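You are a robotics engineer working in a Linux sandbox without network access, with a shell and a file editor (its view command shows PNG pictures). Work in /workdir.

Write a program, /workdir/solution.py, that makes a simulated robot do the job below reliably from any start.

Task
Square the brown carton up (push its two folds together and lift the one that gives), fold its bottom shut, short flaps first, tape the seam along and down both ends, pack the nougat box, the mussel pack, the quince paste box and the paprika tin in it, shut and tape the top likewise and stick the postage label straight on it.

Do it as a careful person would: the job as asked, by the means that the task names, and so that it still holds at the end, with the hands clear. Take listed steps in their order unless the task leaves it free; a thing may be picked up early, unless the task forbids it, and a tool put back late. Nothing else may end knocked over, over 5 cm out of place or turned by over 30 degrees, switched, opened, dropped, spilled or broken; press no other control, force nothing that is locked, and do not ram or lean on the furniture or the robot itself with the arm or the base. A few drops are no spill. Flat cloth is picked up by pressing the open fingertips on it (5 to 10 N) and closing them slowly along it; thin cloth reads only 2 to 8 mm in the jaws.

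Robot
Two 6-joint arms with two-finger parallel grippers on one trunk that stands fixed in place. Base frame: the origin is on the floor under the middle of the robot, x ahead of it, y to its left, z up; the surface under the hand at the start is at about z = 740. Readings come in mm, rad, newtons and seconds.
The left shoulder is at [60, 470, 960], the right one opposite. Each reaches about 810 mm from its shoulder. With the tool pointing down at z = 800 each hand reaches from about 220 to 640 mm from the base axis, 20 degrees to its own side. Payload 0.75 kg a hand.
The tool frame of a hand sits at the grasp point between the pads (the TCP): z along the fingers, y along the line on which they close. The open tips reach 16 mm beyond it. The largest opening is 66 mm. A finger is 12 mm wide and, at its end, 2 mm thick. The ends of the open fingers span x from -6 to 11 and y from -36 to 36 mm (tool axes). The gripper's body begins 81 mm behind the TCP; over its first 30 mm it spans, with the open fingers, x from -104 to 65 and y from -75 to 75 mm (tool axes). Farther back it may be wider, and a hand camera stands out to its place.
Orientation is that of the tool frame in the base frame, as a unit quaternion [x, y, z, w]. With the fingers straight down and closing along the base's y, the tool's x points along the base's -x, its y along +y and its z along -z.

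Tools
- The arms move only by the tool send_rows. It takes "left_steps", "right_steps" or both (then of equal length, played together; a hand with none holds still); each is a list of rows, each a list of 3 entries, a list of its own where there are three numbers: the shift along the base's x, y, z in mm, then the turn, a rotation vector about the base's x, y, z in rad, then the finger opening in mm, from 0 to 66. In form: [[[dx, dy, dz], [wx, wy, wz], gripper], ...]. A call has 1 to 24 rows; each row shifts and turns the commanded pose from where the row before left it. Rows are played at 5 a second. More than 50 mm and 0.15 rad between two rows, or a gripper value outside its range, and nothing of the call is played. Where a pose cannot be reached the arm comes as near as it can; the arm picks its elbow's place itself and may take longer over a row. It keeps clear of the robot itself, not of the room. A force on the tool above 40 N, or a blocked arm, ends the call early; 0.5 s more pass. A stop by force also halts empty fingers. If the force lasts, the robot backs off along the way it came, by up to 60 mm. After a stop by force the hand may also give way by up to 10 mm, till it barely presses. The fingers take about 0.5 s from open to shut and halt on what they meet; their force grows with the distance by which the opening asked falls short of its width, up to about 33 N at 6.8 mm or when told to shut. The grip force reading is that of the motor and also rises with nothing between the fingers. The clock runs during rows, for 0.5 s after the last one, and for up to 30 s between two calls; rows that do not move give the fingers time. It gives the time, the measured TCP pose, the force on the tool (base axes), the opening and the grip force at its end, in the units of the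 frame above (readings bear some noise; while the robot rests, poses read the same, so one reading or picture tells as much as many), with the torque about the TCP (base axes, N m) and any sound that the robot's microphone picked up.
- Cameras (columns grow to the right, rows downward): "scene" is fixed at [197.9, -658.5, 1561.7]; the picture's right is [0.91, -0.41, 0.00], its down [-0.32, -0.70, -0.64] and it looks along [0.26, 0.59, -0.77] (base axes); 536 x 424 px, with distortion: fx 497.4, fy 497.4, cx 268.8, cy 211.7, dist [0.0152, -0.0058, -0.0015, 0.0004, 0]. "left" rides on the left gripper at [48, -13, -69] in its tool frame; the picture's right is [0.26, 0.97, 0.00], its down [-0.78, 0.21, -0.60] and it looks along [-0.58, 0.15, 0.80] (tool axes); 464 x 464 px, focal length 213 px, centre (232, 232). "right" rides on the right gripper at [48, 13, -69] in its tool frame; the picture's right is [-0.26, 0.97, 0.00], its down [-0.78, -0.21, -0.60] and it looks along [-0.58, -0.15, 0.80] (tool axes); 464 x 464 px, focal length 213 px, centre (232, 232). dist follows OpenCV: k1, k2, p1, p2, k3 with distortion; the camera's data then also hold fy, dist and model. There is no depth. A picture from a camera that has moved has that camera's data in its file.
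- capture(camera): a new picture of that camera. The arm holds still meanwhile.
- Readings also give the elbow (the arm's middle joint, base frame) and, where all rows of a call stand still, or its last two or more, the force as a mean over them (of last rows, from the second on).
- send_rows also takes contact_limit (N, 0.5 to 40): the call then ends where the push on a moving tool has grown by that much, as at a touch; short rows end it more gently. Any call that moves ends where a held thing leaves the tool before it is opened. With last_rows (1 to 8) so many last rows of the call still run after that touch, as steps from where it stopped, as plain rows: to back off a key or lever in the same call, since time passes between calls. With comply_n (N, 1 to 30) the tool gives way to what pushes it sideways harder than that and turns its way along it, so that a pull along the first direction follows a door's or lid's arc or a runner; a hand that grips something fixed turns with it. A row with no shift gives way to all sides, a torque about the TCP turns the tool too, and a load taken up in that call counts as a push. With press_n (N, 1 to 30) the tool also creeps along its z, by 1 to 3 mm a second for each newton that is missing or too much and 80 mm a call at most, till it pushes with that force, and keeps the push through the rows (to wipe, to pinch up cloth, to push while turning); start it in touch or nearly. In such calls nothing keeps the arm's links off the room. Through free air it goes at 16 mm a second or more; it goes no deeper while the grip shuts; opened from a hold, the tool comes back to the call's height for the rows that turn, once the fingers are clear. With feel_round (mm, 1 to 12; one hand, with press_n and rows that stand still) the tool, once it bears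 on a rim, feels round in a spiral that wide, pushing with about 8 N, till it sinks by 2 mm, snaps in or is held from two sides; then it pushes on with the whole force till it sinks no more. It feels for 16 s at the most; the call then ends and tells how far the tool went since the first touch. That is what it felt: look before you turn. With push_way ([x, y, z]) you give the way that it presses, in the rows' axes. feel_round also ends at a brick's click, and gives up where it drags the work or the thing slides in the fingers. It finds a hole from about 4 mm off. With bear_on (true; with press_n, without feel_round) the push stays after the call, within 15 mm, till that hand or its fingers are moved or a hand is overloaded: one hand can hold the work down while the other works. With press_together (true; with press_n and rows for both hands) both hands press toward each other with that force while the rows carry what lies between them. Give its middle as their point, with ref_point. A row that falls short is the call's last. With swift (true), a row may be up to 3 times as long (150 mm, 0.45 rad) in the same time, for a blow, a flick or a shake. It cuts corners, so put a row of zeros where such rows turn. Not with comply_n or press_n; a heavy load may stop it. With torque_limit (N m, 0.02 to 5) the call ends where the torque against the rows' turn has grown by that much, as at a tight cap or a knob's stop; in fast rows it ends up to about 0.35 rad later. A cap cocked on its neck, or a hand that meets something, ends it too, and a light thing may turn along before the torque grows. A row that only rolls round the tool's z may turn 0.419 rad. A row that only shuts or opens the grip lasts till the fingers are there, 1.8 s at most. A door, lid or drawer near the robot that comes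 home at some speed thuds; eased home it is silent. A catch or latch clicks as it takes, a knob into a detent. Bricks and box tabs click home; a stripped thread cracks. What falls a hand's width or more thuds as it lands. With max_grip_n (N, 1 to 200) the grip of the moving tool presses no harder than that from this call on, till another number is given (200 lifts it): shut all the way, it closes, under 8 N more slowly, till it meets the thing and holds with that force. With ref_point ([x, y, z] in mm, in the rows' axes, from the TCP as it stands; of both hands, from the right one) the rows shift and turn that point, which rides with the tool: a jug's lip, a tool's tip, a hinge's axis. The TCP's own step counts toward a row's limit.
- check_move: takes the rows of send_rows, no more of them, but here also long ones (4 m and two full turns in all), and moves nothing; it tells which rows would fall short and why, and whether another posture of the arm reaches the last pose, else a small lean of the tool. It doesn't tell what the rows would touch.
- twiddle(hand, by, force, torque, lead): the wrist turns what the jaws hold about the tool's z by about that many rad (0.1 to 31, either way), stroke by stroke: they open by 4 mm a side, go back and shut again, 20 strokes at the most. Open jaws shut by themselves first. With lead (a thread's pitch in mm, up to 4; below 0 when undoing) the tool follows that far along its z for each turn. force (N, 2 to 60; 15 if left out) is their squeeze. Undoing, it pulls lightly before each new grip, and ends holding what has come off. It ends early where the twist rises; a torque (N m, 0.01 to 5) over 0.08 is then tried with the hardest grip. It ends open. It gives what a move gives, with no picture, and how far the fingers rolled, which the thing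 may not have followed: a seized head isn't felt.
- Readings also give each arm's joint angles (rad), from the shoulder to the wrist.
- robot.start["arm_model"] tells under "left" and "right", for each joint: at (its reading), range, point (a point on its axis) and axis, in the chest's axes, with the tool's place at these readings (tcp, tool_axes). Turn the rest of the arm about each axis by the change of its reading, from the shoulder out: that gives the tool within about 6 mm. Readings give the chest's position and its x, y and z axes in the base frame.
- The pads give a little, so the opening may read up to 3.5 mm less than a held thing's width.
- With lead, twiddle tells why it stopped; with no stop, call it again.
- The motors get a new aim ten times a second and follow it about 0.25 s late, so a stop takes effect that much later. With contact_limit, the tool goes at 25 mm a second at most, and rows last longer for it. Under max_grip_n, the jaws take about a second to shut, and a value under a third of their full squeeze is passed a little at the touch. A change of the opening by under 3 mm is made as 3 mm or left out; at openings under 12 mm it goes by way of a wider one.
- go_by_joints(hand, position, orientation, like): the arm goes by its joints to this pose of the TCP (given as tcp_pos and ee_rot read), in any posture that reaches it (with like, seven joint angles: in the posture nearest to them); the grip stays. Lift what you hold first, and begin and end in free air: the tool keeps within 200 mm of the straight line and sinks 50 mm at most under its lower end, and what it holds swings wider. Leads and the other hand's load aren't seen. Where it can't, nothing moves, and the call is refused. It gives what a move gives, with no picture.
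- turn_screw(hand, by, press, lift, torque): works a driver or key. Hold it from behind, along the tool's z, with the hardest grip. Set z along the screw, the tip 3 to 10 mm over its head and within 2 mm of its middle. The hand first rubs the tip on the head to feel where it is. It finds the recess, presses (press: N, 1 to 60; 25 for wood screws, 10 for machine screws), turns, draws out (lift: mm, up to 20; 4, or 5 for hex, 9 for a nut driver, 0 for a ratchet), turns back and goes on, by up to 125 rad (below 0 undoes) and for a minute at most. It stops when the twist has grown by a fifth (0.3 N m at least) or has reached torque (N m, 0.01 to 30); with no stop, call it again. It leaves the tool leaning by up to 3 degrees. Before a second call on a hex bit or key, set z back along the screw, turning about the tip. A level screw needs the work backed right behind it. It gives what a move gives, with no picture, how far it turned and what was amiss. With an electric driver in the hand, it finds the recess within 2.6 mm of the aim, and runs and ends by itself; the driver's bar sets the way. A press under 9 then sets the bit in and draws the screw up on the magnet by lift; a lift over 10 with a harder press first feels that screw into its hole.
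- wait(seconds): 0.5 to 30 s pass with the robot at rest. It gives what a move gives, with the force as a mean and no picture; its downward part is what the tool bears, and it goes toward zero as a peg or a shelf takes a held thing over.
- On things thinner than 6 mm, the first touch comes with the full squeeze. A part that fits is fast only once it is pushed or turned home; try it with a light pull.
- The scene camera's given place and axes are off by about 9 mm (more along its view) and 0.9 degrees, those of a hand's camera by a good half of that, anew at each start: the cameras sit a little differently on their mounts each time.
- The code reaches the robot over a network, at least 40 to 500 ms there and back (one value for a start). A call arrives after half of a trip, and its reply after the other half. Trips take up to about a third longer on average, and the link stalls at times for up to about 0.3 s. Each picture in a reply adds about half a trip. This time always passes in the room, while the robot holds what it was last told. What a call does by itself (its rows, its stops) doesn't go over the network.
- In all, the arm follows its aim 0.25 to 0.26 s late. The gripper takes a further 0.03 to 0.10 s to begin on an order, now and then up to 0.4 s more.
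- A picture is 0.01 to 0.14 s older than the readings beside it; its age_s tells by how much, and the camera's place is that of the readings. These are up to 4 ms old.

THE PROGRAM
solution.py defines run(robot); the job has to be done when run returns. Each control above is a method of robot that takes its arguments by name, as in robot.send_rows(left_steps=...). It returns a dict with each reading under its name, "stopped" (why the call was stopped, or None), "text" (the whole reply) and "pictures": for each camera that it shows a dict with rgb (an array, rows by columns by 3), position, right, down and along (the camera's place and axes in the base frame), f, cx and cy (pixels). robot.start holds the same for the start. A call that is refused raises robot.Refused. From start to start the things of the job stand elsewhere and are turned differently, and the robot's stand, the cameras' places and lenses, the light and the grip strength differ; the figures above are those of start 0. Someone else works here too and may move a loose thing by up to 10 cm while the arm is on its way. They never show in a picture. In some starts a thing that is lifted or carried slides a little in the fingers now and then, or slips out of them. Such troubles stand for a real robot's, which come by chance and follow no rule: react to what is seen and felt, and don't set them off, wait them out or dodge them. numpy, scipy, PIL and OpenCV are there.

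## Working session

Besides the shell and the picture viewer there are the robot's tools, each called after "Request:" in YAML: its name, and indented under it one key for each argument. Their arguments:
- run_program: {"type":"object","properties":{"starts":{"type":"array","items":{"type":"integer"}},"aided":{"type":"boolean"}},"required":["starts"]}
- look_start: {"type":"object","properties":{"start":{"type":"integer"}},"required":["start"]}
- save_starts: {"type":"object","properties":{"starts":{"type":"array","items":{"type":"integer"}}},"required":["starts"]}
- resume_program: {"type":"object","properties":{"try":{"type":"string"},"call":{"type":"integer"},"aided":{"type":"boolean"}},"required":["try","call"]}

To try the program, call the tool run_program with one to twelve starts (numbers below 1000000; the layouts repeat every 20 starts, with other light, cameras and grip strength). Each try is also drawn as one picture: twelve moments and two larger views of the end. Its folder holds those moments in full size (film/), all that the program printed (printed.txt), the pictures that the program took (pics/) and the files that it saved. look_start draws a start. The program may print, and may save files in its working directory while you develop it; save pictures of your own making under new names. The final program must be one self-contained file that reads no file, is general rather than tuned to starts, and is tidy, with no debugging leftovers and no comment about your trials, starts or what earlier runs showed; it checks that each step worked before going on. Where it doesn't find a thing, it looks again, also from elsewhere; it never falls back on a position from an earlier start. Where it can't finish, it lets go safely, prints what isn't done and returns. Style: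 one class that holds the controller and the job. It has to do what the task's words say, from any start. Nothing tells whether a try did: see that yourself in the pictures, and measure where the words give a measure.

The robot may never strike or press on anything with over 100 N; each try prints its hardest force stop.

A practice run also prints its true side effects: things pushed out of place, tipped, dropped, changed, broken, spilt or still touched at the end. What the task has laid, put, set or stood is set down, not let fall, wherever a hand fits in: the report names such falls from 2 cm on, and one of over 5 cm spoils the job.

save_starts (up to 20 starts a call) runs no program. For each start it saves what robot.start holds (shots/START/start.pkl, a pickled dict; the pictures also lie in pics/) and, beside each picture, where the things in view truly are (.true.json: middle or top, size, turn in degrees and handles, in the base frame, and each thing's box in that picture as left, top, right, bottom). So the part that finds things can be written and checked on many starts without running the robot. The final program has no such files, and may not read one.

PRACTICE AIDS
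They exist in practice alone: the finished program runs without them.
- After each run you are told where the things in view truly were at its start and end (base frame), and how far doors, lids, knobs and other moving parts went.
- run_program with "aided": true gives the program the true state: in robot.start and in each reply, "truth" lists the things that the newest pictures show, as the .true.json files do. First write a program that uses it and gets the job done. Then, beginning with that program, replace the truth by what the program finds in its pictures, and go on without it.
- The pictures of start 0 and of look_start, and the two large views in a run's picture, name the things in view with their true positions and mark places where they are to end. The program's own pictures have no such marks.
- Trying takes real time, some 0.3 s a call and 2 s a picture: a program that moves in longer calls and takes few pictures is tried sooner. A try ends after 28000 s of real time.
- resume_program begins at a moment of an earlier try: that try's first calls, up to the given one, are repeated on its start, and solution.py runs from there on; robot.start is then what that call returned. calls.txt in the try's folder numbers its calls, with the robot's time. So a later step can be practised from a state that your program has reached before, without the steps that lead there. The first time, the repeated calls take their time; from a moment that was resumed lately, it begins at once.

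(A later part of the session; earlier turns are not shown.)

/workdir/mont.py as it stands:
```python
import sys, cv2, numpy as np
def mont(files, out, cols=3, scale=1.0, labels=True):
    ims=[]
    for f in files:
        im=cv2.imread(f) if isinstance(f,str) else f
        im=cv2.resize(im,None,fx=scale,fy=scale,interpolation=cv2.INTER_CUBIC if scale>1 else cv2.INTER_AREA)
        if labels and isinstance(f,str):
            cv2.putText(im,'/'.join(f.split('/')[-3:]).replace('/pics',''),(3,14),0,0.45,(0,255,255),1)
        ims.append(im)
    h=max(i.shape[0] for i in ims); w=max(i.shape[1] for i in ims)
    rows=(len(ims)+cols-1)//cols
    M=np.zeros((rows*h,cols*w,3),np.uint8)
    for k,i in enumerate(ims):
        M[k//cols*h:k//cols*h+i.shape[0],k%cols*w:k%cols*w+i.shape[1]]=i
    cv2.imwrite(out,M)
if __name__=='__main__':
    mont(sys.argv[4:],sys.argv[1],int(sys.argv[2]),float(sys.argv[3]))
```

View /workdir/v/a.png

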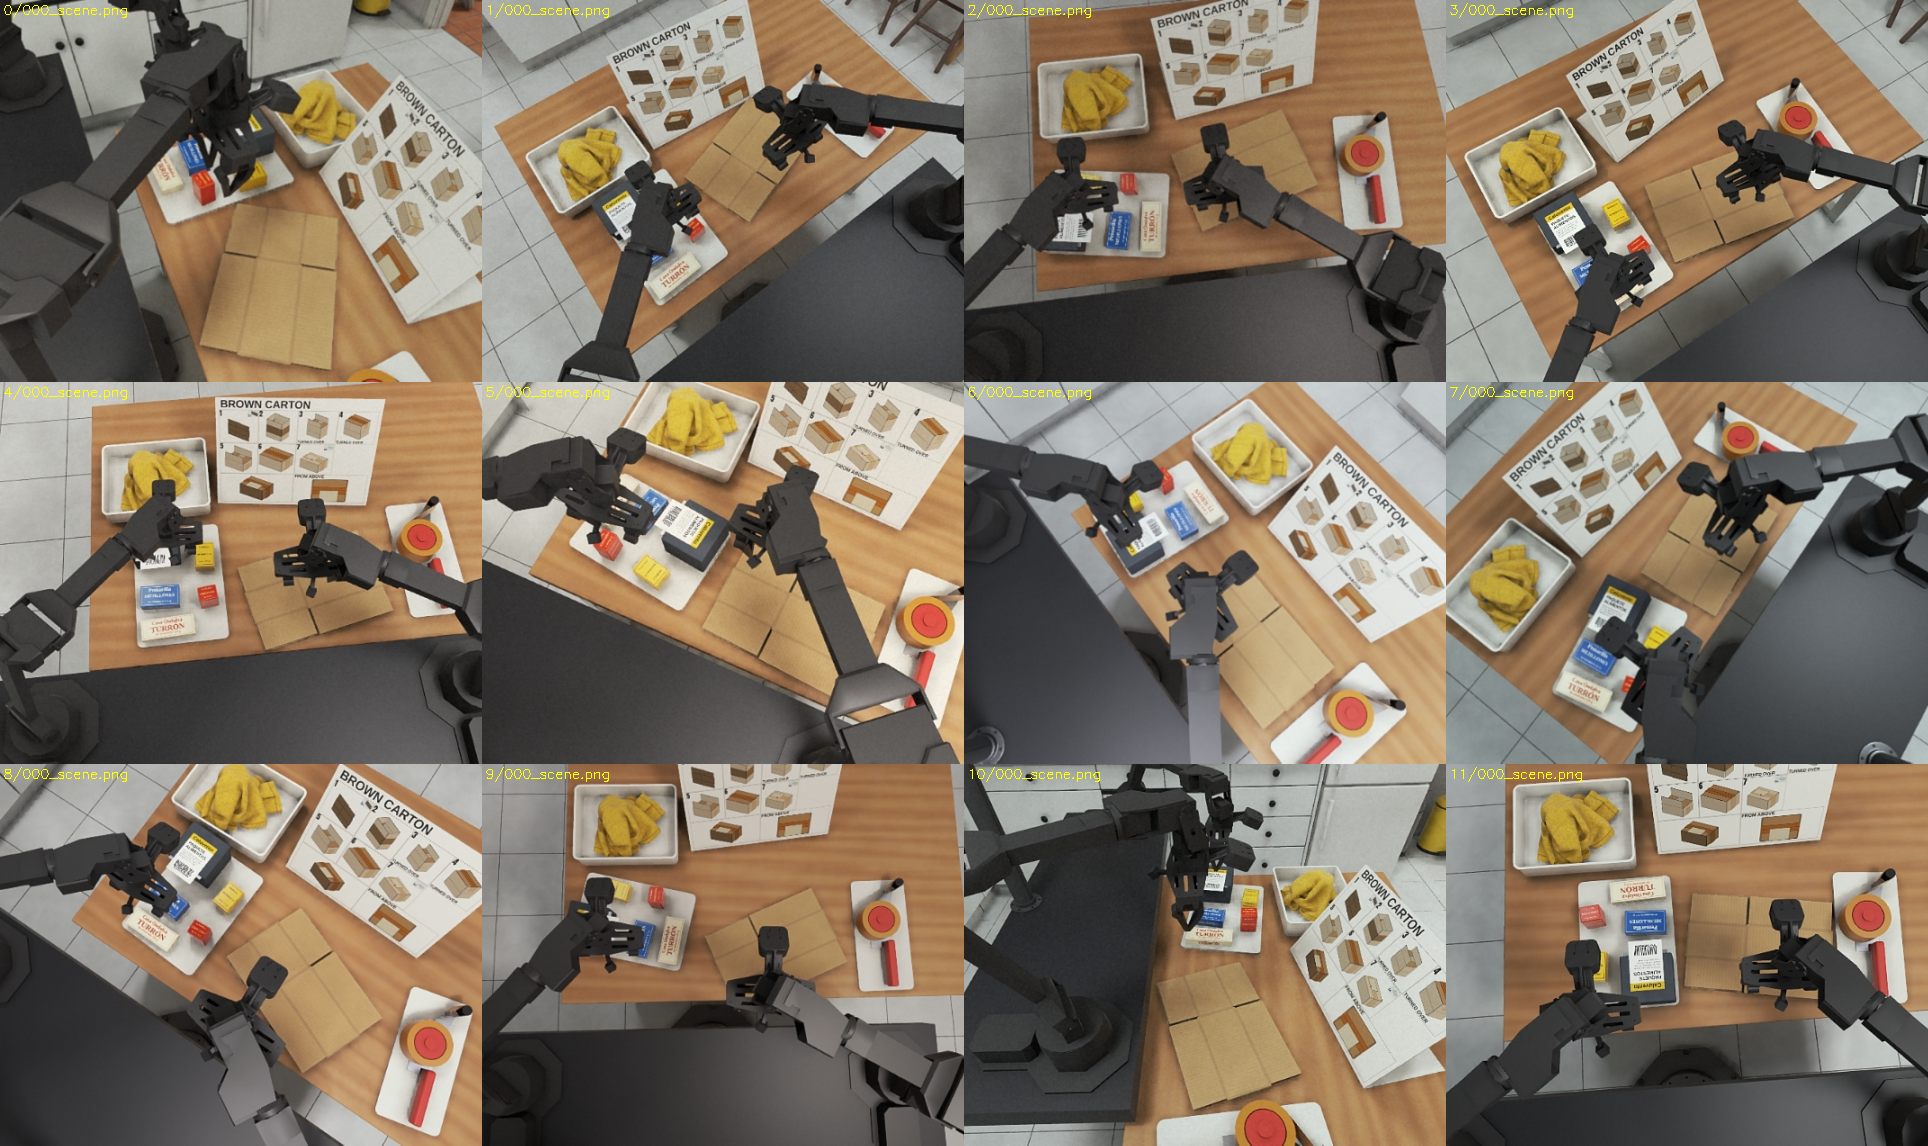

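View /workdir/v/c.png

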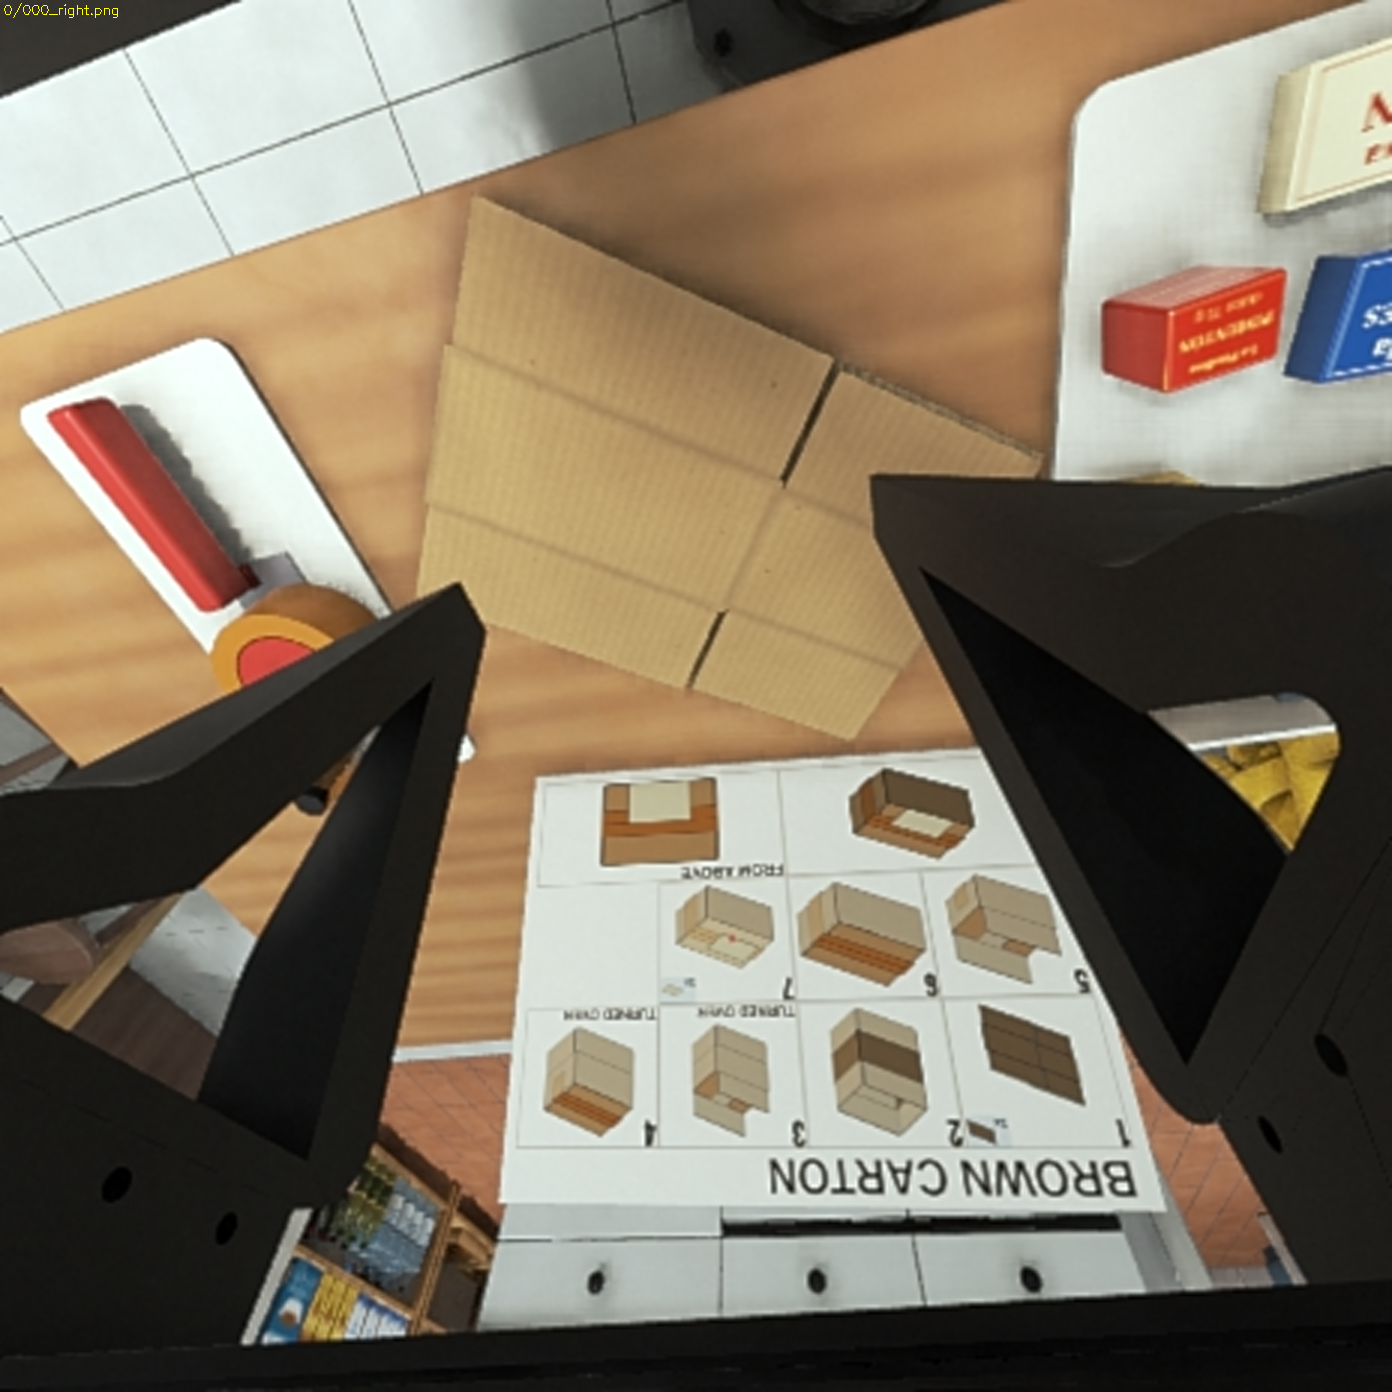

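```bash
cd /workdir; cat > tr.py <<'E'
import json,glob
def things(s):
    T={}
    for c in ('scene','left','right'):
        for t in json.load(open(f'shots/{s}/pics/000_{c}.true.json'))['things']:
            T.setdefault(t['name'],t)
    return T
if __name__=='__main__':
    A=[things(s) for s in range(20)]
    names=[]
    for T in A:
        for n in T:
            if n not in names: names.append(n)
    for n in names:
        print('==',n)
        for s,T in enumerate(A):
            if n in T:
                t=T[n]
                if 'flap' in n or 'wall' in n:
                    if s>2: continue
                print(s,' '.join(f'{k}={v}' for k,v in t.items() if k not in('name','box','tilt')).replace('.0,',',').replace('.0]',']'))
E
python3 tr.py
```

```text
== brown carton
0 centre=[498, -206, 742] size=[210, 96, 4] yaw=-124.0 foot_top_z=[740, 743]
1 centre=[490, -156, 742] size=[210, 96, 4] yaw=-72.0 foot_top_z=[740, 743]
2 centre=[450, -105, 742] size=[210, 96, 4] yaw=-74.0 foot_top_z=[740, 743]
3 centre=[474, -138, 742] size=[210, 96, 4] yaw=-100.0 foot_top_z=[740, 743]
4 centre=[343, -103, 742] size=[210, 96, 4] yaw=-78.0 foot_top_z=[740, 743]
5 centre=[358, -229, 742] size=[210, 96, 4] yaw=-94.0 foot_top_z=[740, 743]
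6 centre=[431, -128, 742] size=[210, 96, 4] yaw=-90.0 foot_top_z=[740, 743]
7 centre=[395, -170, 742] size=[210, 96, 4] yaw=-86.0 foot_top_z=[740, 743]
8 centre=[468, -123, 742] size=[210, 96, 4] yaw=-113.0 foot_top_z=[740, 743]
9 centre=[369, -137, 742] size=[210, 96, 4] yaw=-67.0 foot_top_z=[740, 743]
10 centre=[330, -305, 742] size=[210, 96, 4] yaw=-73.0 foot_top_z=[740, 743]
12 centre=[464, -161, 742] size=[210, 96, 4] yaw=-56.0 foot_top_z=[740, 743]
17 centre=[468, -172, 742] size=[210, 96, 4] yaw=-83.0 foot_top_z=[740, 743]
18 centre=[464, -231, 742] size=[210, 96, 4] yaw=-86.0 foot_top_z=[740, 743]
== nougat box
0 centre=[327, 102, 759] size=[135, 52, 22] yaw=-87.0 foot_top_z=[748, 770]
1 centre=[343, 158, 759] size=[135, 52, 22] yaw=-87.0 foot_top_z=[748, 770]
2 centre=[337, 97, 759] size=[135, 52, 22] yaw=-7.0 foot_top_z=[748, 770]
3 centre=[382, 156, 759] size=[135, 52, 22] yaw=-87.0 foot_top_z=[748, 770]
4 centre=[286, 214, 759] size=[135, 52, 22] yaw=-87.0 foot_top_z=[748, 770]
5 centre=[448, 209, 759] size=[135, 52, 22] yaw=174.0 foot_top_z=[748, 770]
6 centre=[572, 200, 759] size=[135, 52, 22] yaw=87.0 foot_top_z=[748, 770]
7 centre=[430, 270, 759] size=[135, 52, 22] yaw=-168.0 foot_top_z=[748, 770]
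8 centre=[348, 215, 759] size=[135, 52, 22] yaw=-91.0 foot_top_z=[748, 770]
9 centre=[425, 99, 759] size=[135, 52, 22] yaw=-11.0 foot_top_z=[748, 770]
10 centre=[332, -79, 759] size=[135, 52, 22] yaw=-7.0 foot_top_z=[748, 770]
11 centre=[646, 78, 759] size=[135, 52, 22] yaw=92.0 foot_top_z=[748, 770]
12 centre=[624, 145, 759] size=[135, 52, 22] yaw=90.0 foot_top_z=[748, 770]
13 centre=[290, 135, 759] size=[135, 52, 22] yaw=-86.0 foot_top_z=[748, 770]
14 centre=[501, 395, 759] size=[135, 52, 22] yaw=174.0 foot_top_z=[748, 770]
15 centre=[387, 240, 759] size=[135, 52, 22] yaw=-89.0 foot_top_z=[748, 770]
16 centre=[578, 4, 759] size=[135, 52, 22] yaw=89.0 foot_top_z=[748, 770]
17 centre=[347, 184, 759] size=[135, 52, 22] yaw=-90.0 foot_top_z=[748, 770]
18 centre=[439, 231, 759] size=[135, 52, 22] yaw=-177.0 foot_top_z=[748, 770]
19 centre=[490, 204, 759] size=[135, 52, 22] yaw=-177.0 foot_top_z=[748, 770]
== brown carton inside
0 top=[463, -182, 816] size=[198, 133] yaw=-124.0
1 top=[450, -168, 816] size=[198, 133] yaw=-72.0
2 top=[410, -117, 816] size=[198, 133] yaw=-74.0
3 top=[433, -130, 816] size=[198, 133] yaw=-100.0
4 top=[302, -112, 816] size=[198, 133] yaw=-78.0
5 top=[316, -226, 816] size=[198, 133] yaw=-94.0
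6 top=[388, -128, 816] size=[198, 133] yaw=-90.0
7 top=[353, -173, 816] size=[198, 133] yaw=-86.0
8 top=[429, -106, 816] size=[198, 133] yaw=-113.0
9 top=[331, -154, 816] size=[198, 133] yaw=-67.0
10 top=[290, -317, 816] size=[198, 133] yaw=-73.0
11 top=[459, -133, 816] size=[198, 133] yaw=-99.0
12 top=[430, -184, 816] size=[198, 133] yaw=-56.0
13 top=[402, -175, 816] size=[198, 133] yaw=-121.0
14 top=[349, -56, 816] size=[198, 133] yaw=-104.0
15 top=[446, -74, 816] size=[198, 133] yaw=-111.0
16 top=[438, -253, 816] size=[198, 133] yaw=-100.0
17 top=[426, -177, 816] size=[198, 133] yaw=-83.0
18 top=[422, -233, 816] size=[198, 133] yaw=-86.0
19 top=[409, -241, 816] size=[198, 133] yaw=-95.0
== mussel pack
0 centre=[412, 118, 762] size=[100, 56, 28] yaw=-92.0 foot_top_z=[748, 776]
1 centre=[428, 174, 762] size=[100, 56, 28] yaw=-92.0 foot_top_z=[748, 776]
2 centre=[335, 184, 762] size=[100, 56, 28] yaw=-12.0 foot_top_z=[748, 776]
3 centre=[467, 173, 762] size=[100, 56, 28] yaw=-92.0 foot_top_z=[748, 776]
4 centre=[370, 230, 762] size=[100, 56, 28] yaw=-92.0 foot_top_z=[748, 776]
5 centre=[452, 122, 762] size=[100, 56, 28] yaw=169.0 foot_top_z=[748, 776]
6 centre=[486, 193, 762] size=[100, 56, 28] yaw=82.0 foot_top_z=[748, 776]
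7 centre=[460, 189, 762] size=[100, 56, 28] yaw=-173.0 foot_top_z=[748, 776]
8 centre=[434, 226, 762] size=[100, 56, 28] yaw=-96.0 foot_top_z=[748, 776]
9 centre=[430, 186, 762] size=[100, 56, 28] yaw=-16.0 foot_top_z=[748, 776]
10 centre=[330, 7, 762] size=[100, 56, 28] yaw=-12.0 foot_top_z=[748, 776]
11 centre=[561, 62, 762] size=[100, 56, 28] yaw=87.0 foot_top_z=[748, 776]
12 centre=[539, 133, 762] size=[100, 56, 28] yaw=85.0 foot_top_z=[748, 776]
13 centre=[374, 154, 762] size=[100, 56, 28] yaw=-91.0 foot_top_z=[748, 776]
14 centre=[504, 309, 762] size=[100, 56, 28] yaw=169.0 foot_top_z=[748, 776]
15 centre=[472, 253, 762] size=[100, 56, 28] yaw=-94.0 foot_top_z=[748, 776]
16 centre=[492, -6, 762] size=[100, 56, 28] yaw=84.0 foot_top_z=[748, 776]
17 centre=[433, 197, 762] size=[100, 56, 28] yaw=-95.0 foot_top_z=[748, 776]
18 centre=[455, 146, 762] size=[100, 56, 28] yaw=178.0 foot_top_z=[748, 776]
19 centre=[505, 119, 762] size=[100, 56, 28] yaw=178.0 foot_top_z=[748, 776]
== quince paste box
0 centre=[514, -6, 766] size=[50, 70, 36] yaw=-93.0 foot_top_z=[748, 784]
1 centre=[530, 51, 766] size=[50, 70, 36] yaw=-93.0 foot_top_z=[748, 784]
2 centre=[474, 263, 766] size=[50, 70, 36] yaw=-13.0 foot_top_z=[748, 784]
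3 centre=[569, 50, 766] size=[50, 70, 36] yaw=-93.0 foot_top_z=[748, 784]
4 centre=[472, 106, 766] size=[50, 70, 36] yaw=-93.0 foot_top_z=[748, 784]
5 centre=[315, 40, 766] size=[50, 70, 36] yaw=168.0 foot_top_z=[748, 784]
6 centre=[398, 326, 766] size=[50, 70, 36] yaw=81.0 foot_top_z=[748, 784]
7 centre=[355, 68, 766] size=[50, 70, 36] yaw=-174.0 foot_top_z=[748, 784]
8 centre=[528, 96, 766] size=[50, 70, 36] yaw=-97.0 foot_top_z=[748, 784]
9 centre=[575, 254, 766] size=[50, 70, 36] yaw=-17.0 foot_top_z=[748, 784]
10 centre=[470, 86, 766] size=[50, 70, 36] yaw=-13.0 foot_top_z=[748, 784]
11 centre=[460, 187, 766] size=[50, 70, 36] yaw=86.0 foot_top_z=[748, 784]
12 centre=[443, 261, 766] size=[50, 70, 36] yaw=84.0 foot_top_z=[748, 784]
13 centre=[479, 33, 766] size=[50, 70, 36] yaw=-92.0 foot_top_z=[748, 784]
14 centre=[366, 227, 766] size=[50, 70, 36] yaw=168.0 foot_top_z=[748, 784]
15 centre=[570, 127, 766] size=[50, 70, 36] yaw=-95.0 foot_top_z=[748, 784]
16 centre=[399, 124, 766] size=[50, 70, 36] yaw=83.0 foot_top_z=[748, 784]
17 centre=[529, 69, 766] size=[50, 70, 36] yaw=-96.0 foot_top_z=[748, 784]
18 centre=[332, 44, 766] size=[50, 70, 36] yaw=177.0 foot_top_z=[748, 784]
19 centre=[381, 18, 766] size=[50, 70, 36] yaw=177.0 foot_top_z=[748, 784]
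== paprika tin
0 centre=[394, -7, 781] size=[48, 38, 66] yaw=-83.0 foot_top_z=[748, 814]
1 centre=[410, 49, 781] size=[48, 38, 66] yaw=-83.0 foot_top_z=[748, 814]
2 centre=[456, 145, 781] size=[48, 38, 66] yaw=-3.0 foot_top_z=[748, 814]
3 centre=[449, 47, 781] size=[48, 38, 66] yaw=-83.0 foot_top_z=[748, 814]
4 centre=[352, 105, 781] size=[48, 38, 66] yaw=-83.0 foot_top_z=[748, 814]
5 centre=[331, 159, 781] size=[48, 38, 66] yaw=178.0 foot_top_z=[748, 814]
6 centre=[518, 315, 781] size=[48, 38, 66] yaw=91.0 foot_top_z=[748, 814]
7 centre=[334, 186, 781] size=[48, 38, 66] yaw=-164.0 foot_top_z=[748, 814]
8 centre=[408, 102, 781] size=[48, 38, 66] yaw=-87.0 foot_top_z=[748, 814]
9 centre=[547, 137, 781] size=[48, 38, 66] yaw=-7.0 foot_top_z=[748, 814]
10 centre=[451, -32, 781] size=[48, 38, 66] yaw=-3.0 foot_top_z=[748, 814]
11 centre=[580, 188, 781] size=[48, 38, 66] yaw=96.0 foot_top_z=[748, 814]
12 centre=[563, 257, 781] size=[48, 38, 66] yaw=94.0 foot_top_z=[748, 814]
13 centre=[360, 28, 781] size=[48, 38, 66] yaw=-82.0 foot_top_z=[748, 814]
14 centre=[383, 346, 781] size=[48, 38, 66] yaw=178.0 foot_top_z=[748, 814]
15 centre=[450, 129, 781] size=[48, 38, 66] yaw=-85.0 foot_top_z=[748, 814]
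16 centre=[519, 118, 781] size=[48, 38, 66] yaw=93.0 foot_top_z=[748, 814]
17 centre=[409, 73, 781] size=[48, 38, 66] yaw=-86.0 foot_top_z=[748, 814]
18 centre=[330, 163, 781] size=[48, 38, 66] yaw=-173.0 foot_top_z=[748, 814]
19 centre=[380, 138, 781] size=[48, 38, 66] yaw=-173.0 foot_top_z=[748, 814]
== postage label
0 centre=[527, 120, 823] size=[76, 114, 0] yaw=-89.0 foot_top_z=[822, 824]
1 centre=[543, 176, 823] size=[76, 114, 0] yaw=-89.0 foot_top_z=[822, 824]
2 centre=[353, 297, 823] size=[76, 114, 0] yaw=-9.0 foot_top_z=[822, 824]
3 centre=[582, 175, 823] size=[76, 114, 0] yaw=-89.0 foot_top_z=[822, 824]
4 centre=[485, 231, 823] size=[76, 114, 0] yaw=-89.0 foot_top_z=[822, 824]
5 centre=[437, 8, 823] size=[76, 114, 0] yaw=172.0 foot_top_z=[822, 824]
6 centre=[372, 203, 823] size=[76, 114, 0] yaw=85.0 foot_top_z=[822, 824]
7 centre=[481, 76, 823] size=[76, 114, 0] yaw=-170.0 foot_top_z=[822, 824]
8 centre=[549, 220, 823] size=[76, 114, 0] yaw=-93.0 foot_top_z=[822, 824]
9 centre=[457, 297, 823] size=[76, 114, 0] yaw=-13.0 foot_top_z=[822, 824]
10 centre=[348, 121, 823] size=[76, 114, 0] yaw=-9.0 foot_top_z=[822, 824]
11 centre=[446, 61, 823] size=[76, 114, 0] yaw=90.0 foot_top_z=[822, 824]
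12 centre=[424, 137, 823] size=[76, 114, 0] yaw=88.0 foot_top_z=[822, 824]
13 centre=[489, 158, 823] size=[76, 114, 0] yaw=-88.0 foot_top_z=[822, 824]
14 centre=[488, 195, 823] size=[76, 114, 0] yaw=172.0 foot_top_z=[822, 824]
15 centre=[587, 251, 823] size=[76, 114, 0] yaw=-91.0 foot_top_z=[822, 824]
16 centre=[377, 0, 823] size=[76, 114, 0] yaw=87.0 foot_top_z=[822, 824]
17 centre=[548, 194, 823] size=[76, 114, 0] yaw=-92.0 foot_top_z=[822, 824]
18 centre=[457, 31, 823] size=[76, 114, 0] yaw=-179.0 foot_top_z=[822, 824]
19 centre=[506, 4, 823] size=[76, 114, 0] yaw=-179.0 foot_top_z=[822, 824]
== parcel board
0 centre=[453, 69, 744] size=[235, 330, 8] yaw=-89.0 foot_top_z=[740, 748]
1 centre=[469, 125, 744] size=[235, 330, 8] yaw=-89.0 foot_top_z=[740, 748]
2 centre=[391, 215, 744] size=[235, 330, 8] yaw=-9.0 foot_top_z=[740, 748]
3 centre=[508, 123, 744] size=[235, 330, 8] yaw=-89.0 foot_top_z=[740, 748]
4 centre=[411, 180, 744] size=[235, 330, 8] yaw=-89.0 foot_top_z=[740, 748]
6 centre=[451, 246, 744] size=[235, 330, 8] yaw=85.0 foot_top_z=[740, 748]
7 centre=[418, 141, 744] size=[235, 330, 8] yaw=-170.0 foot_top_z=[740, 748]
8 centre=[471, 174, 744] size=[235, 330, 8] yaw=-93.0 foot_top_z=[740, 748]
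9 centre=[488, 213, 744] size=[235, 330, 8] yaw=-13.0 foot_top_z=[740, 748]
10 centre=[386, 39, 744] size=[235, 330, 8] yaw=-9.0 foot_top_z=[740, 748]
11 centre=[521, 112, 744] size=[235, 330, 8] yaw=90.0 foot_top_z=[740, 748]
13 centre=[416, 105, 744] size=[235, 330, 8] yaw=-88.0 foot_top_z=[740, 748]
14 centre=[449, 276, 744] size=[235, 330, 8] yaw=172.0 foot_top_z=[740, 748]
15 centre=[511, 203, 744] size=[235, 330, 8] yaw=-91.0 foot_top_z=[740, 748]
16 centre=[455, 46, 744] size=[235, 330, 8] yaw=87.0 foot_top_z=[740, 748]
17 centre=[471, 146, 744] size=[235, 330, 8] yaw=-92.0 foot_top_z=[740, 748]
18 centre=[406, 105, 744] size=[235, 330, 8] yaw=-179.0 foot_top_z=[740, 748]
== label feeder
0 centre=[553, 120, 785] size=[120, 118, 75] yaw=-89.0 foot_top_z=[748, 823]
1 centre=[569, 176, 785] size=[120, 118, 75] yaw=-89.0 foot_top_z=[748, 823]
2 centre=[357, 323, 785] size=[120, 118, 75] yaw=-9.0 foot_top_z=[748, 823]
4 centre=[511, 232, 785] size=[120, 118, 75] yaw=-89.0 foot_top_z=[748, 823]
5 centre=[433, -17, 785] size=[120, 118, 75] yaw=172.0 foot_top_z=[748, 823]
6 centre=[346, 206, 785] size=[120, 118, 75] yaw=85.0 foot_top_z=[748, 823]
7 centre=[485, 51, 785] size=[120, 118, 75] yaw=-170.0 foot_top_z=[748, 823]
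8 centre=[575, 219, 785] size=[120, 118, 75] yaw=-93.0 foot_top_z=[748, 823]
9 centre=[463, 323, 785] size=[120, 118, 75] yaw=-13.0 foot_top_z=[748, 823]
10 centre=[353, 147, 785] size=[120, 118, 75] yaw=-9.0 foot_top_z=[748, 823]
11 centre=[420, 61, 785] size=[120, 118, 75] yaw=90.0 foot_top_z=[748, 823]
12 centre=[398, 138, 785] size=[120, 118, 75] yaw=88.0 foot_top_z=[748, 823]
13 centre=[515, 159, 785] size=[120, 118, 75] yaw=-88.0 foot_top_z=[748, 823]
14 centre=[484, 169, 785] size=[120, 118, 75] yaw=172.0 foot_top_z=[748, 823]
15 centre=[613, 251, 785] size=[120, 118, 75] yaw=-91.0 foot_top_z=[748, 823]
16 centre=[351, 2, 785] size=[120, 118, 75] yaw=87.0 foot_top_z=[748, 823]
18 centre=[458, 5, 785] size=[120, 118, 75] yaw=-179.0 foot_top_z=[748, 823]
== brown carton back bottom flap
0 centre=[346, -278, 751] handles=[[303, -290, 751]] moves=turns axis=[-0.56, -0.83, 0] pivot=[377, -299, 751] now=0.0 shut_open=[90, 0]
1 centre=[452, -319, 751] handles=[[435, -360, 751]] moves=turns axis=[0.3, -0.95, 0] pivot=[488, -308, 751] now=0.0 shut_open=[90, 0]
2 centre=[409, -268, 751] handles=[[391, -308, 751]] moves=turns axis=[0.28, -0.96, 0] pivot=[444, -257, 751] now=0.0 shut_open=[90, 0]
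== brown carton right bottom flap
0 centre=[331, -307, 744] handles=[[320, -272, 743]] moves=turns axis=[0.56, 0.82, -0.03] pivot=[361, -328, 744] now=-0.0 shut_open=[90, 0]
== brown carton back wall
0 centre=[416, -326, 751] moves=turns axis=[-0.83, 0.56, 0] pivot=[357, -412, 749] now=178.0 shut_open=[90, 0]
1 centre=[534, -294, 751] moves=turns axis=[-0.95, -0.3, 0] pivot=[565, -394, 749] now=178.0 shut_open=[90, 0]
2 centre=[490, -244, 751] moves=turns axis=[-0.96, -0.28, 0] pivot=[519, -345, 749] now=178.0 shut_open=[90, 0]
== brown carton left bottom flap
0 centre=[450, -133, 748] handles=[[413, -136, 749]] moves=turns axis=[-0.56, -0.82, 0.03] pivot=[480, -154, 748] now=0.0 shut_open=[90, 0]
1 centre=[403, -149, 748] handles=[[382, -180, 749]] moves=turns axis=[0.3, -0.95, 0.03] pivot=[438, -138, 748] now=0.0 shut_open=[90, 0]
2 centre=[363, -96, 748] handles=[[342, -126, 749]] moves=turns axis=[0.28, -0.96, 0.03] pivot=[399, -86, 748] now=0.0 shut_open=[90, 0]
== brown carton front bottom flap
0 centre=[428, -158, 742] handles=[[424, -114, 742]] moves=turns axis=[0.56, 0.83, 0] pivot=[458, -179, 742] now=0.0 shut_open=[90, 0]
1 centre=[409, -181, 742] handles=[[371, -157, 742]] moves=turns axis=[-0.3, 0.95, 0] pivot=[444, -170, 742] now=0.0 shut_open=[90, 0]
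2 centre=[369, -128, 742] handles=[[332, -104, 742]] moves=turns axis=[-0.28, 0.96, 0] pivot=[404, -118, 742] now=0.0 shut_open=[90, 0]
== brown carton right wall
0 centre=[398, -353, 744] moves=turns axis=[-0.83, 0.56, 0] pivot=[439, -293, 743] now=2.0 shut_open=[90, 0]
== brown carton left wall
0 centre=[517, -179, 748] moves=turns axis=[-0.83, 0.56, 0] pivot=[476, -239, 749] now=2.0 shut_open=[90, 0]
1 centre=[480, -125, 748] moves=turns axis=[-0.95, -0.3, 0] pivot=[502, -194, 749] now=2.0 shut_open=[90, 0]
2 centre=[441, -74, 748] moves=turns axis=[-0.96, -0.28, 0] pivot=[461, -143, 749] now=2.0 shut_open=[90, 0]
== brown carton left top flap
1 centre=[557, -100, 748] handles=[[585, -91, 748]] moves=turns axis=[-0.3, 0.95, -0.03] pivot=[522, -111, 748] now=0.0 shut_open=[90, 0]
2 centre=[519, -51, 748] handles=[[547, -43, 748]] moves=turns axis=[-0.28, 0.96, -0.03] pivot=[484, -61, 748] now=0.0 shut_open=[90, 0]
== brown carton front top flap
1 centre=[571, -130, 742] handles=[[598, -121, 742]] moves=turns axis=[0.3, -0.95, 0] pivot=[536, -141, 742] now=0.0 shut_open=[90, 0]
2 centre=[532, -81, 742] handles=[[560, -74, 742]] moves=turns axis=[0.28, -0.96, 0] pivot=[497, -92, 742] now=0.0 shut_open=[90, 0]
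== brown carton back top flap
== yellow t-shirt
14 centre=[723, 285, 776] corners=[[622, 336, 747], [770, 167, 752], [821, 251, 746], [652, 384, 748]] top_z=855.0 own_corners=[[644, 280, 745], [716, 289, 745], [772, 186, 745], [668, 361, 745]] lies_open=0.2 neck=[806, 263, 749]
== carton leaflet
19 centre=[752, -338, 873] size=[420, 193, 265] yaw=-87.0 foot_top_z=[740, 1005]
== red tape gun
19 centre=[411, -663, 777] size=[307, 125, 58] yaw=6.0 foot_top_z=[748, 806] handles=[[320, -689, 777]]
```

Request:
look_start:
  start: 4

```text
t: 0.0
left_tcp_pos: [381.5, 171.8, 996.6]
left_ee_rot: [0.0, 1.0, 0.005, -0.004]
left_force: [-0.3, 0.7, 0.8]
left_moment: [0.01, 0.05, 0.01]
left_finger_gap: 66.0
left_grasp_force: 0.1
left_joint angles: [0.749, 0.291, 0.0, 1.393, 0.0, 1.471, 0.747]
left_elbow: [164.8, 373.0, 1230.1]
right_tcp_pos: [264.8, -117.9, 1081.5]
right_ee_rot: [-0.001, 1.0, -0.004, -0.005]
right_force: [-0.9, -1.3, 0.4]
right_moment: [-0.03, 0.04, -0.01]
right_finger_gap: 66.0
right_grasp_force: 0.1
right_joint angles: [1.042, 0.178, 0.0, 1.269, 0.003, 1.707, 1.042]
right_elbow: [117.1, -373.2, 1245.0]
chest position: [0.0, -0.0, 960.0]
chest axes: [[1.0, 0.0004, 0.0], [-0.0004, 1.0, 0.0], [0.0, 0.0, 1.0]]
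pictures: runs/002_start4/pics/000_scene.png, runs/002_start4/pics/000_right.png, runs/002_start4/pics/000_left.png
```

```bash
cd /workdir; python3 mont.py v/a.png 1 3 runs/002_start4/pics/000_scene.png;  python3 mont.py v/c.png 4 1 shots/{1,2,3,4,5,6,7,8,9,10,11,19}/pics/000_right.png
```

```text
(no output)
```

View /workdir/v/a.png

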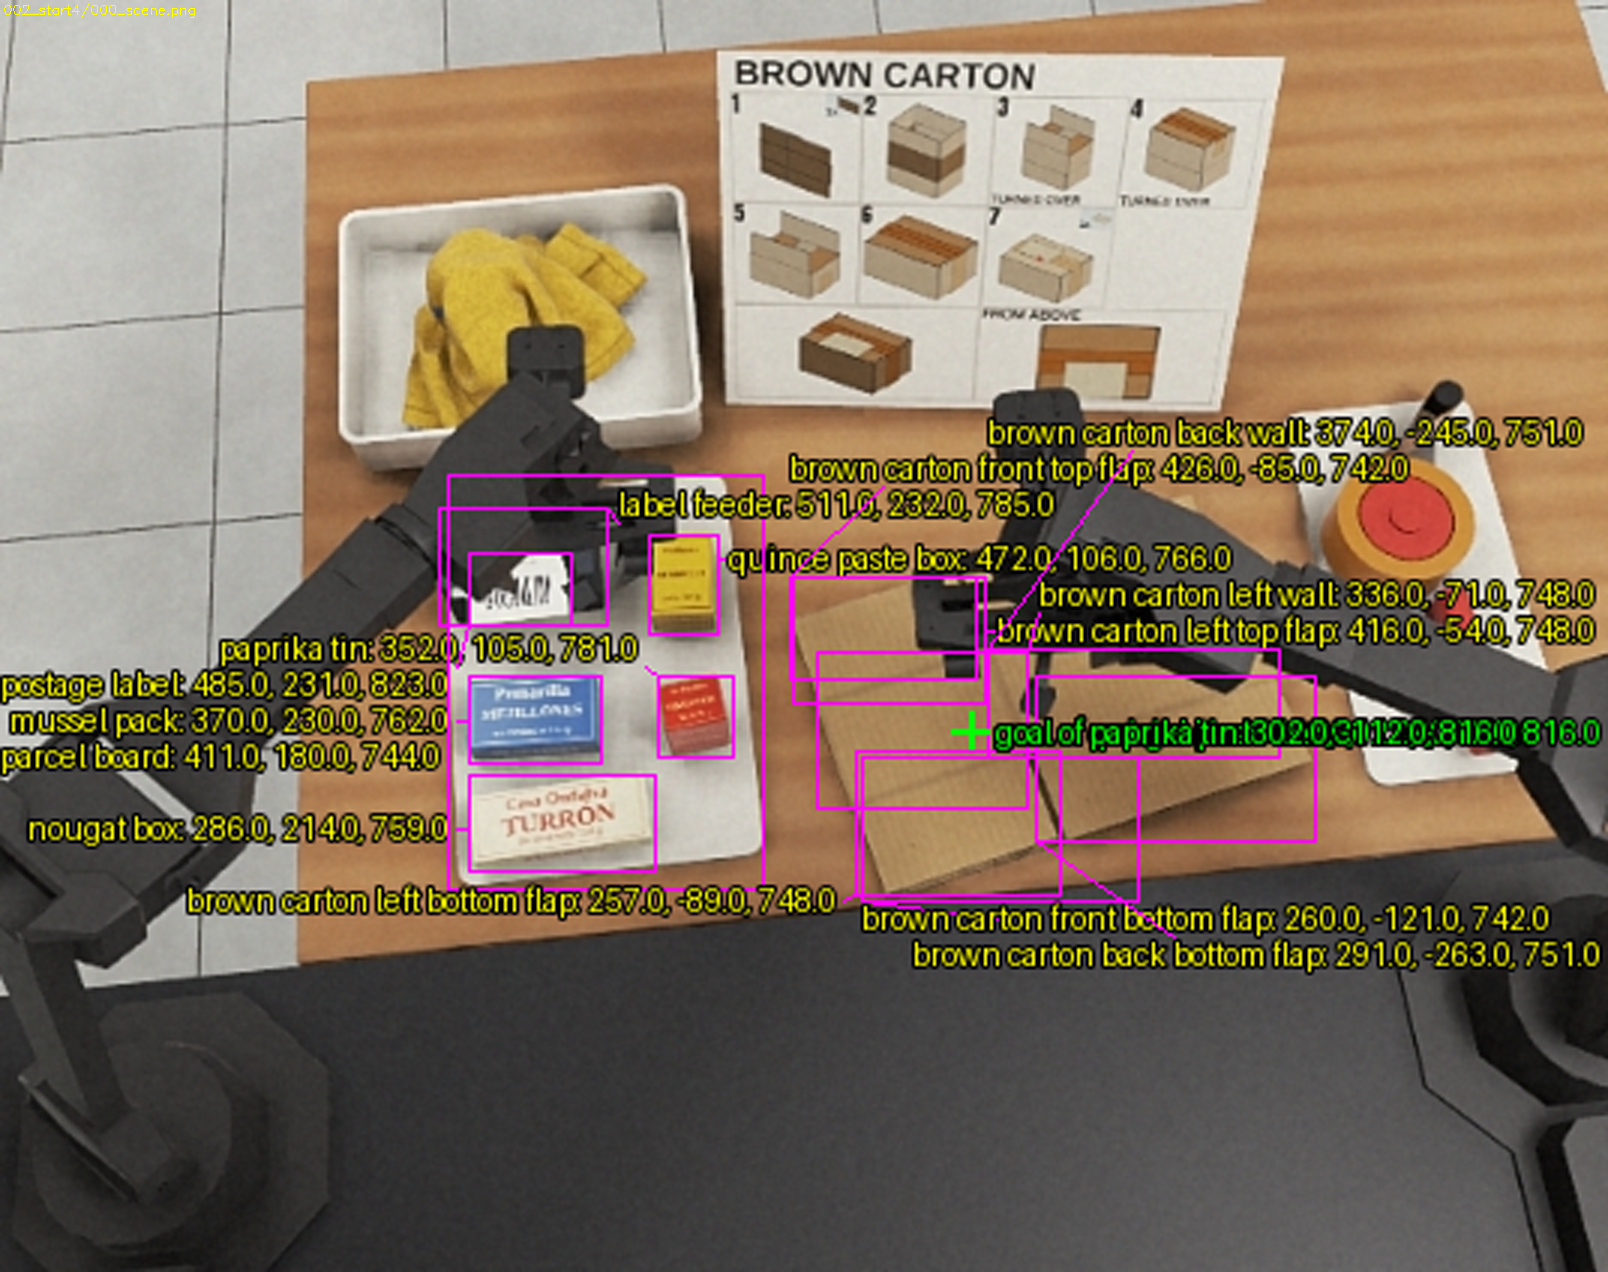

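View /workdir/v/c.png

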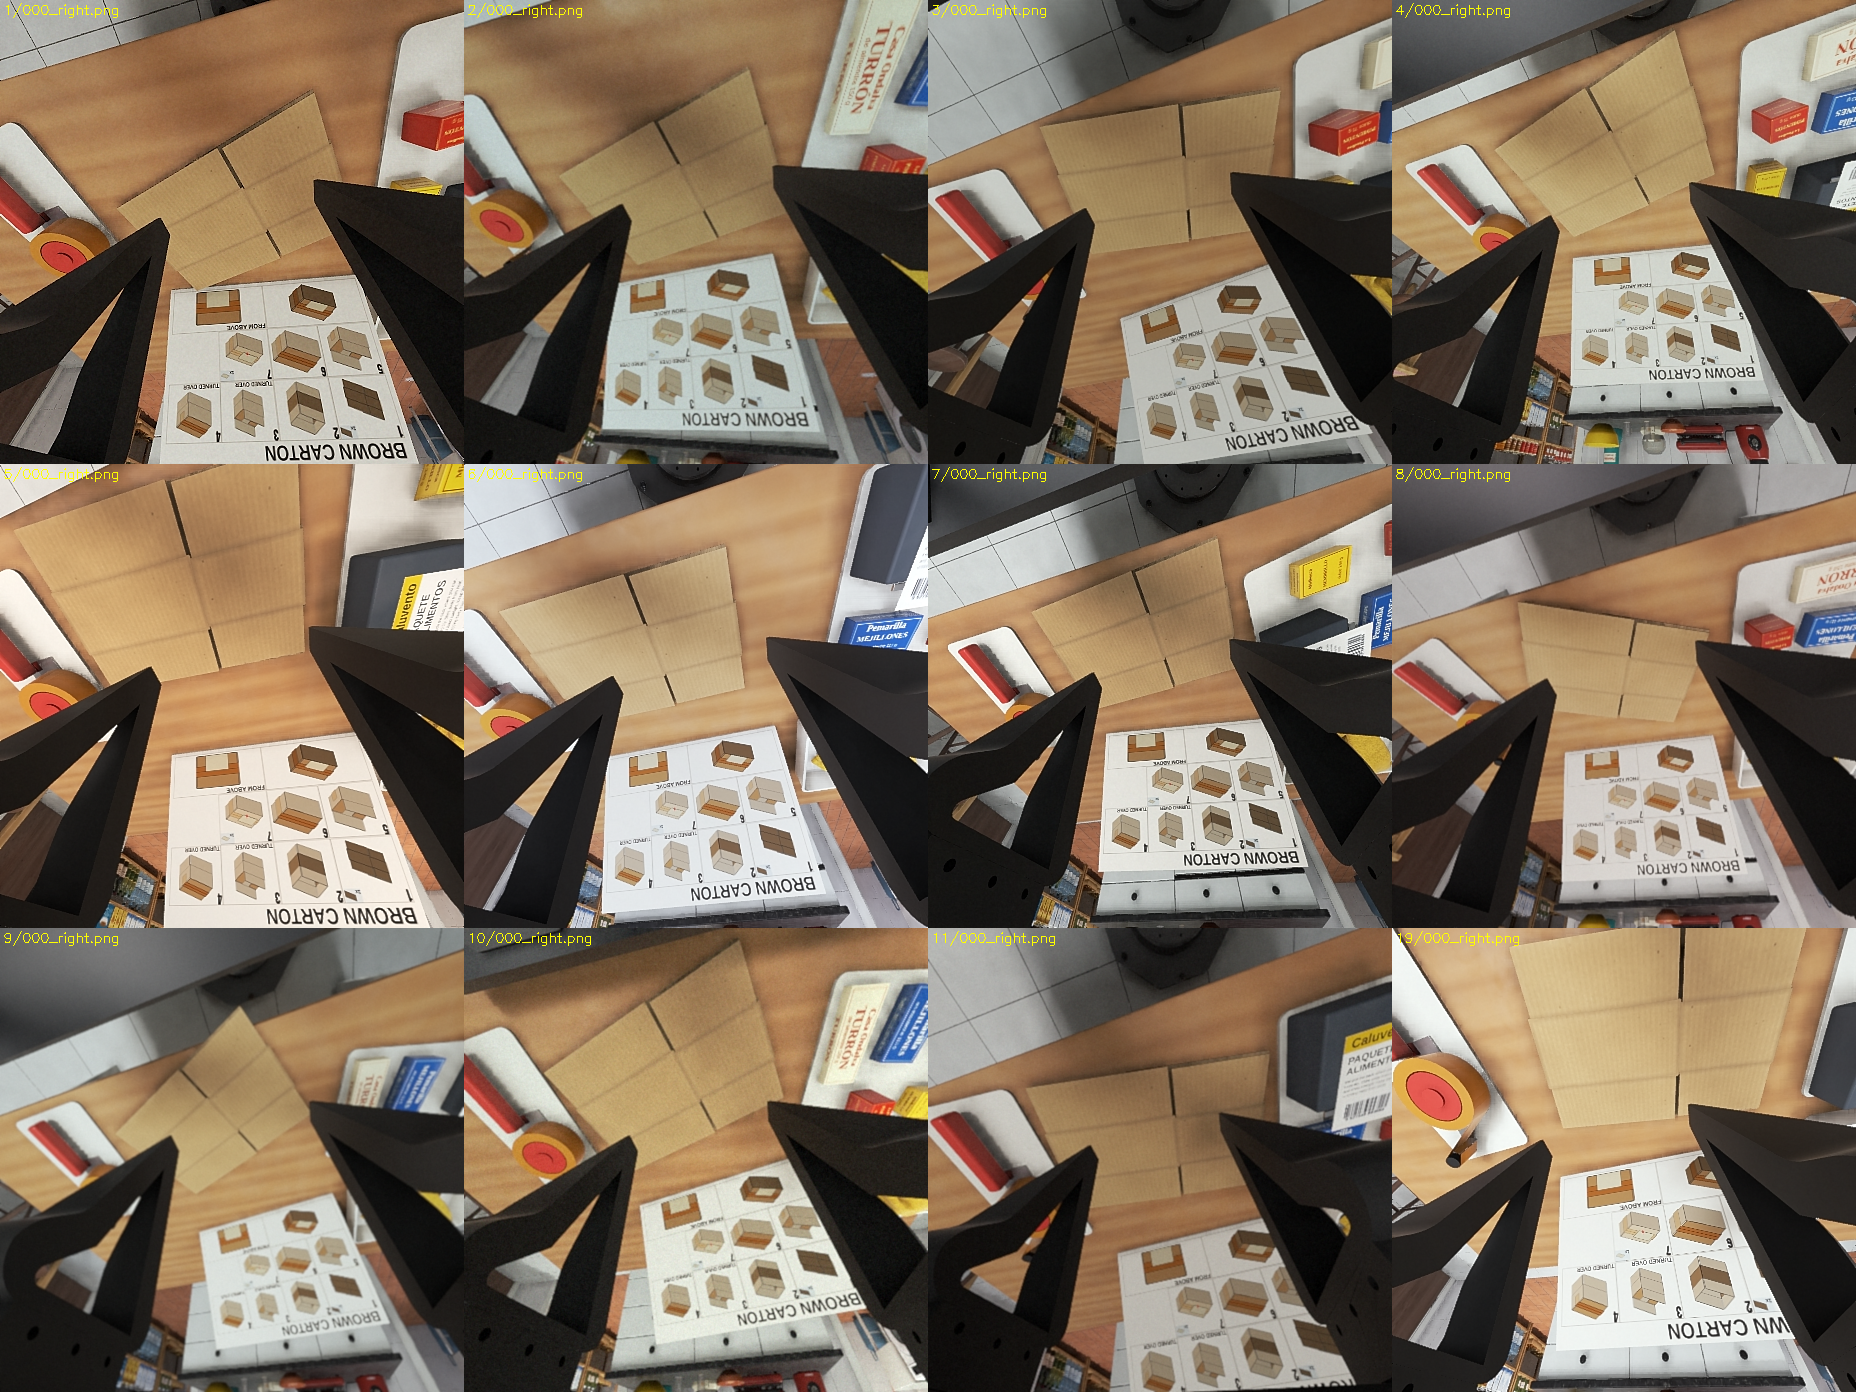

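```bash
cd /workdir; cat > solution.py <<'E'
import numpy as np, time, os, pickle
from scipy.spatial.transform import Rotation as Rot

def toolR(z, x):
    z=np.array(z,float); z/=np.linalg.norm(z)
    x=np.array(x,float); x-=z*(x@z); x/=np.linalg.norm(x)
    return np.column_stack([x,np.cross(z,x),z])

class J:
    def __init__(s, robot):
        s.r=robot; s.st=robot.start
        s.cmd={h:(np.array(s.st[h+'_tcp_pos'],float),Rot.from_quat(s.st[h+'_ee_rot']).as_matrix()) for h in('left','right')}
        s.grip={h:66. for h in s.cmd}
    def move(s,h,p,R,g=None,v=45.,**kw):
        p0,R0=s.cmd[h]; p=np.array(p,float)
        w=Rot.from_matrix(R@R0.T).as_rotvec()
        n=int(max(1,np.ceil(np.linalg.norm(p-p0)/v),np.ceil(np.linalg.norm(w)/.14)))
        if g is not None: s.grip[h]=g
        rows=[[((p-p0)/n).tolist(),(w/n).tolist(),s.grip[h]]]*n
        for i in range(0,n,24):
            t=time.time()
            s.st=s.r.send_rows(**{h+'_steps':rows[i:i+24]},**kw)
            print('real',round(time.time()-t,2),'t',s.st['t'],s.st['stopped'])
        s.cmd[h]=(p,R)
        e=np.array(s.st[h+'_tcp_pos'])-p
        print(h,'goal',p,'err',e.round(1),'rot err',np.degrees(Rot.from_matrix(Rot.from_quat(s.st[h+'_ee_rot']).as_matrix()@R.T).as_rotvec()).round(1),'F',s.st[h+'_force'])
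    def cap(s,c):
        t=time.time()
        r=s.r.capture(camera=c)
        print('cap',c,round(time.time()-t,2),list(r.keys()))
        for x in r.get('truth',[]): print('   ',x)
        return r

def run(robot):
    print(os.getcwd())
    j=J(robot)
    D=toolR([0,0,-1],[-1,0,0])
    j.move('right',[400,-200,950],D)
    print(j.st['text']); print(j.st.keys(), j.st['pictures'].keys())
    j.move('right',[400,-200,950],D)
    j.move('right',[500,-150,880],toolR([1,0,-.2],[-.2,0,-1]))
    r=j.cap('right'); print(r['text'])
    j.move('right',[470,-200,960],toolR([.5,0,-1],[-1,0,0]))
    j.cap('right')
    j.move('right',[300,-500,950],D)
    j.cap('right')
    j.move('right',[400,-500,880],toolR([.6,0,-1],[-1,0,0]))
    j.cap('right')
    j.move('right',[330,-440,850],toolR([0,-.2,-1],[0,1,0]))
    j.cap('right')
    j.move('right',[450,-440,830],toolR([0,-.2,-1],[0,1,0]))
    j.cap('right')
    j.move('left',[380,230,880],toolR([0.3,0,-1],[-1,0,0]))
    j.cap('left')
    j.move('left',[380,230,850],toolR([1,0,-.5],[-1,0,0]))
    j.cap('left')
    j.cap('scene')
    print(robot.check_move(left_steps=[[[0,-500,0],[0,0,0],66]]))
E
```

```text
(no output)
```

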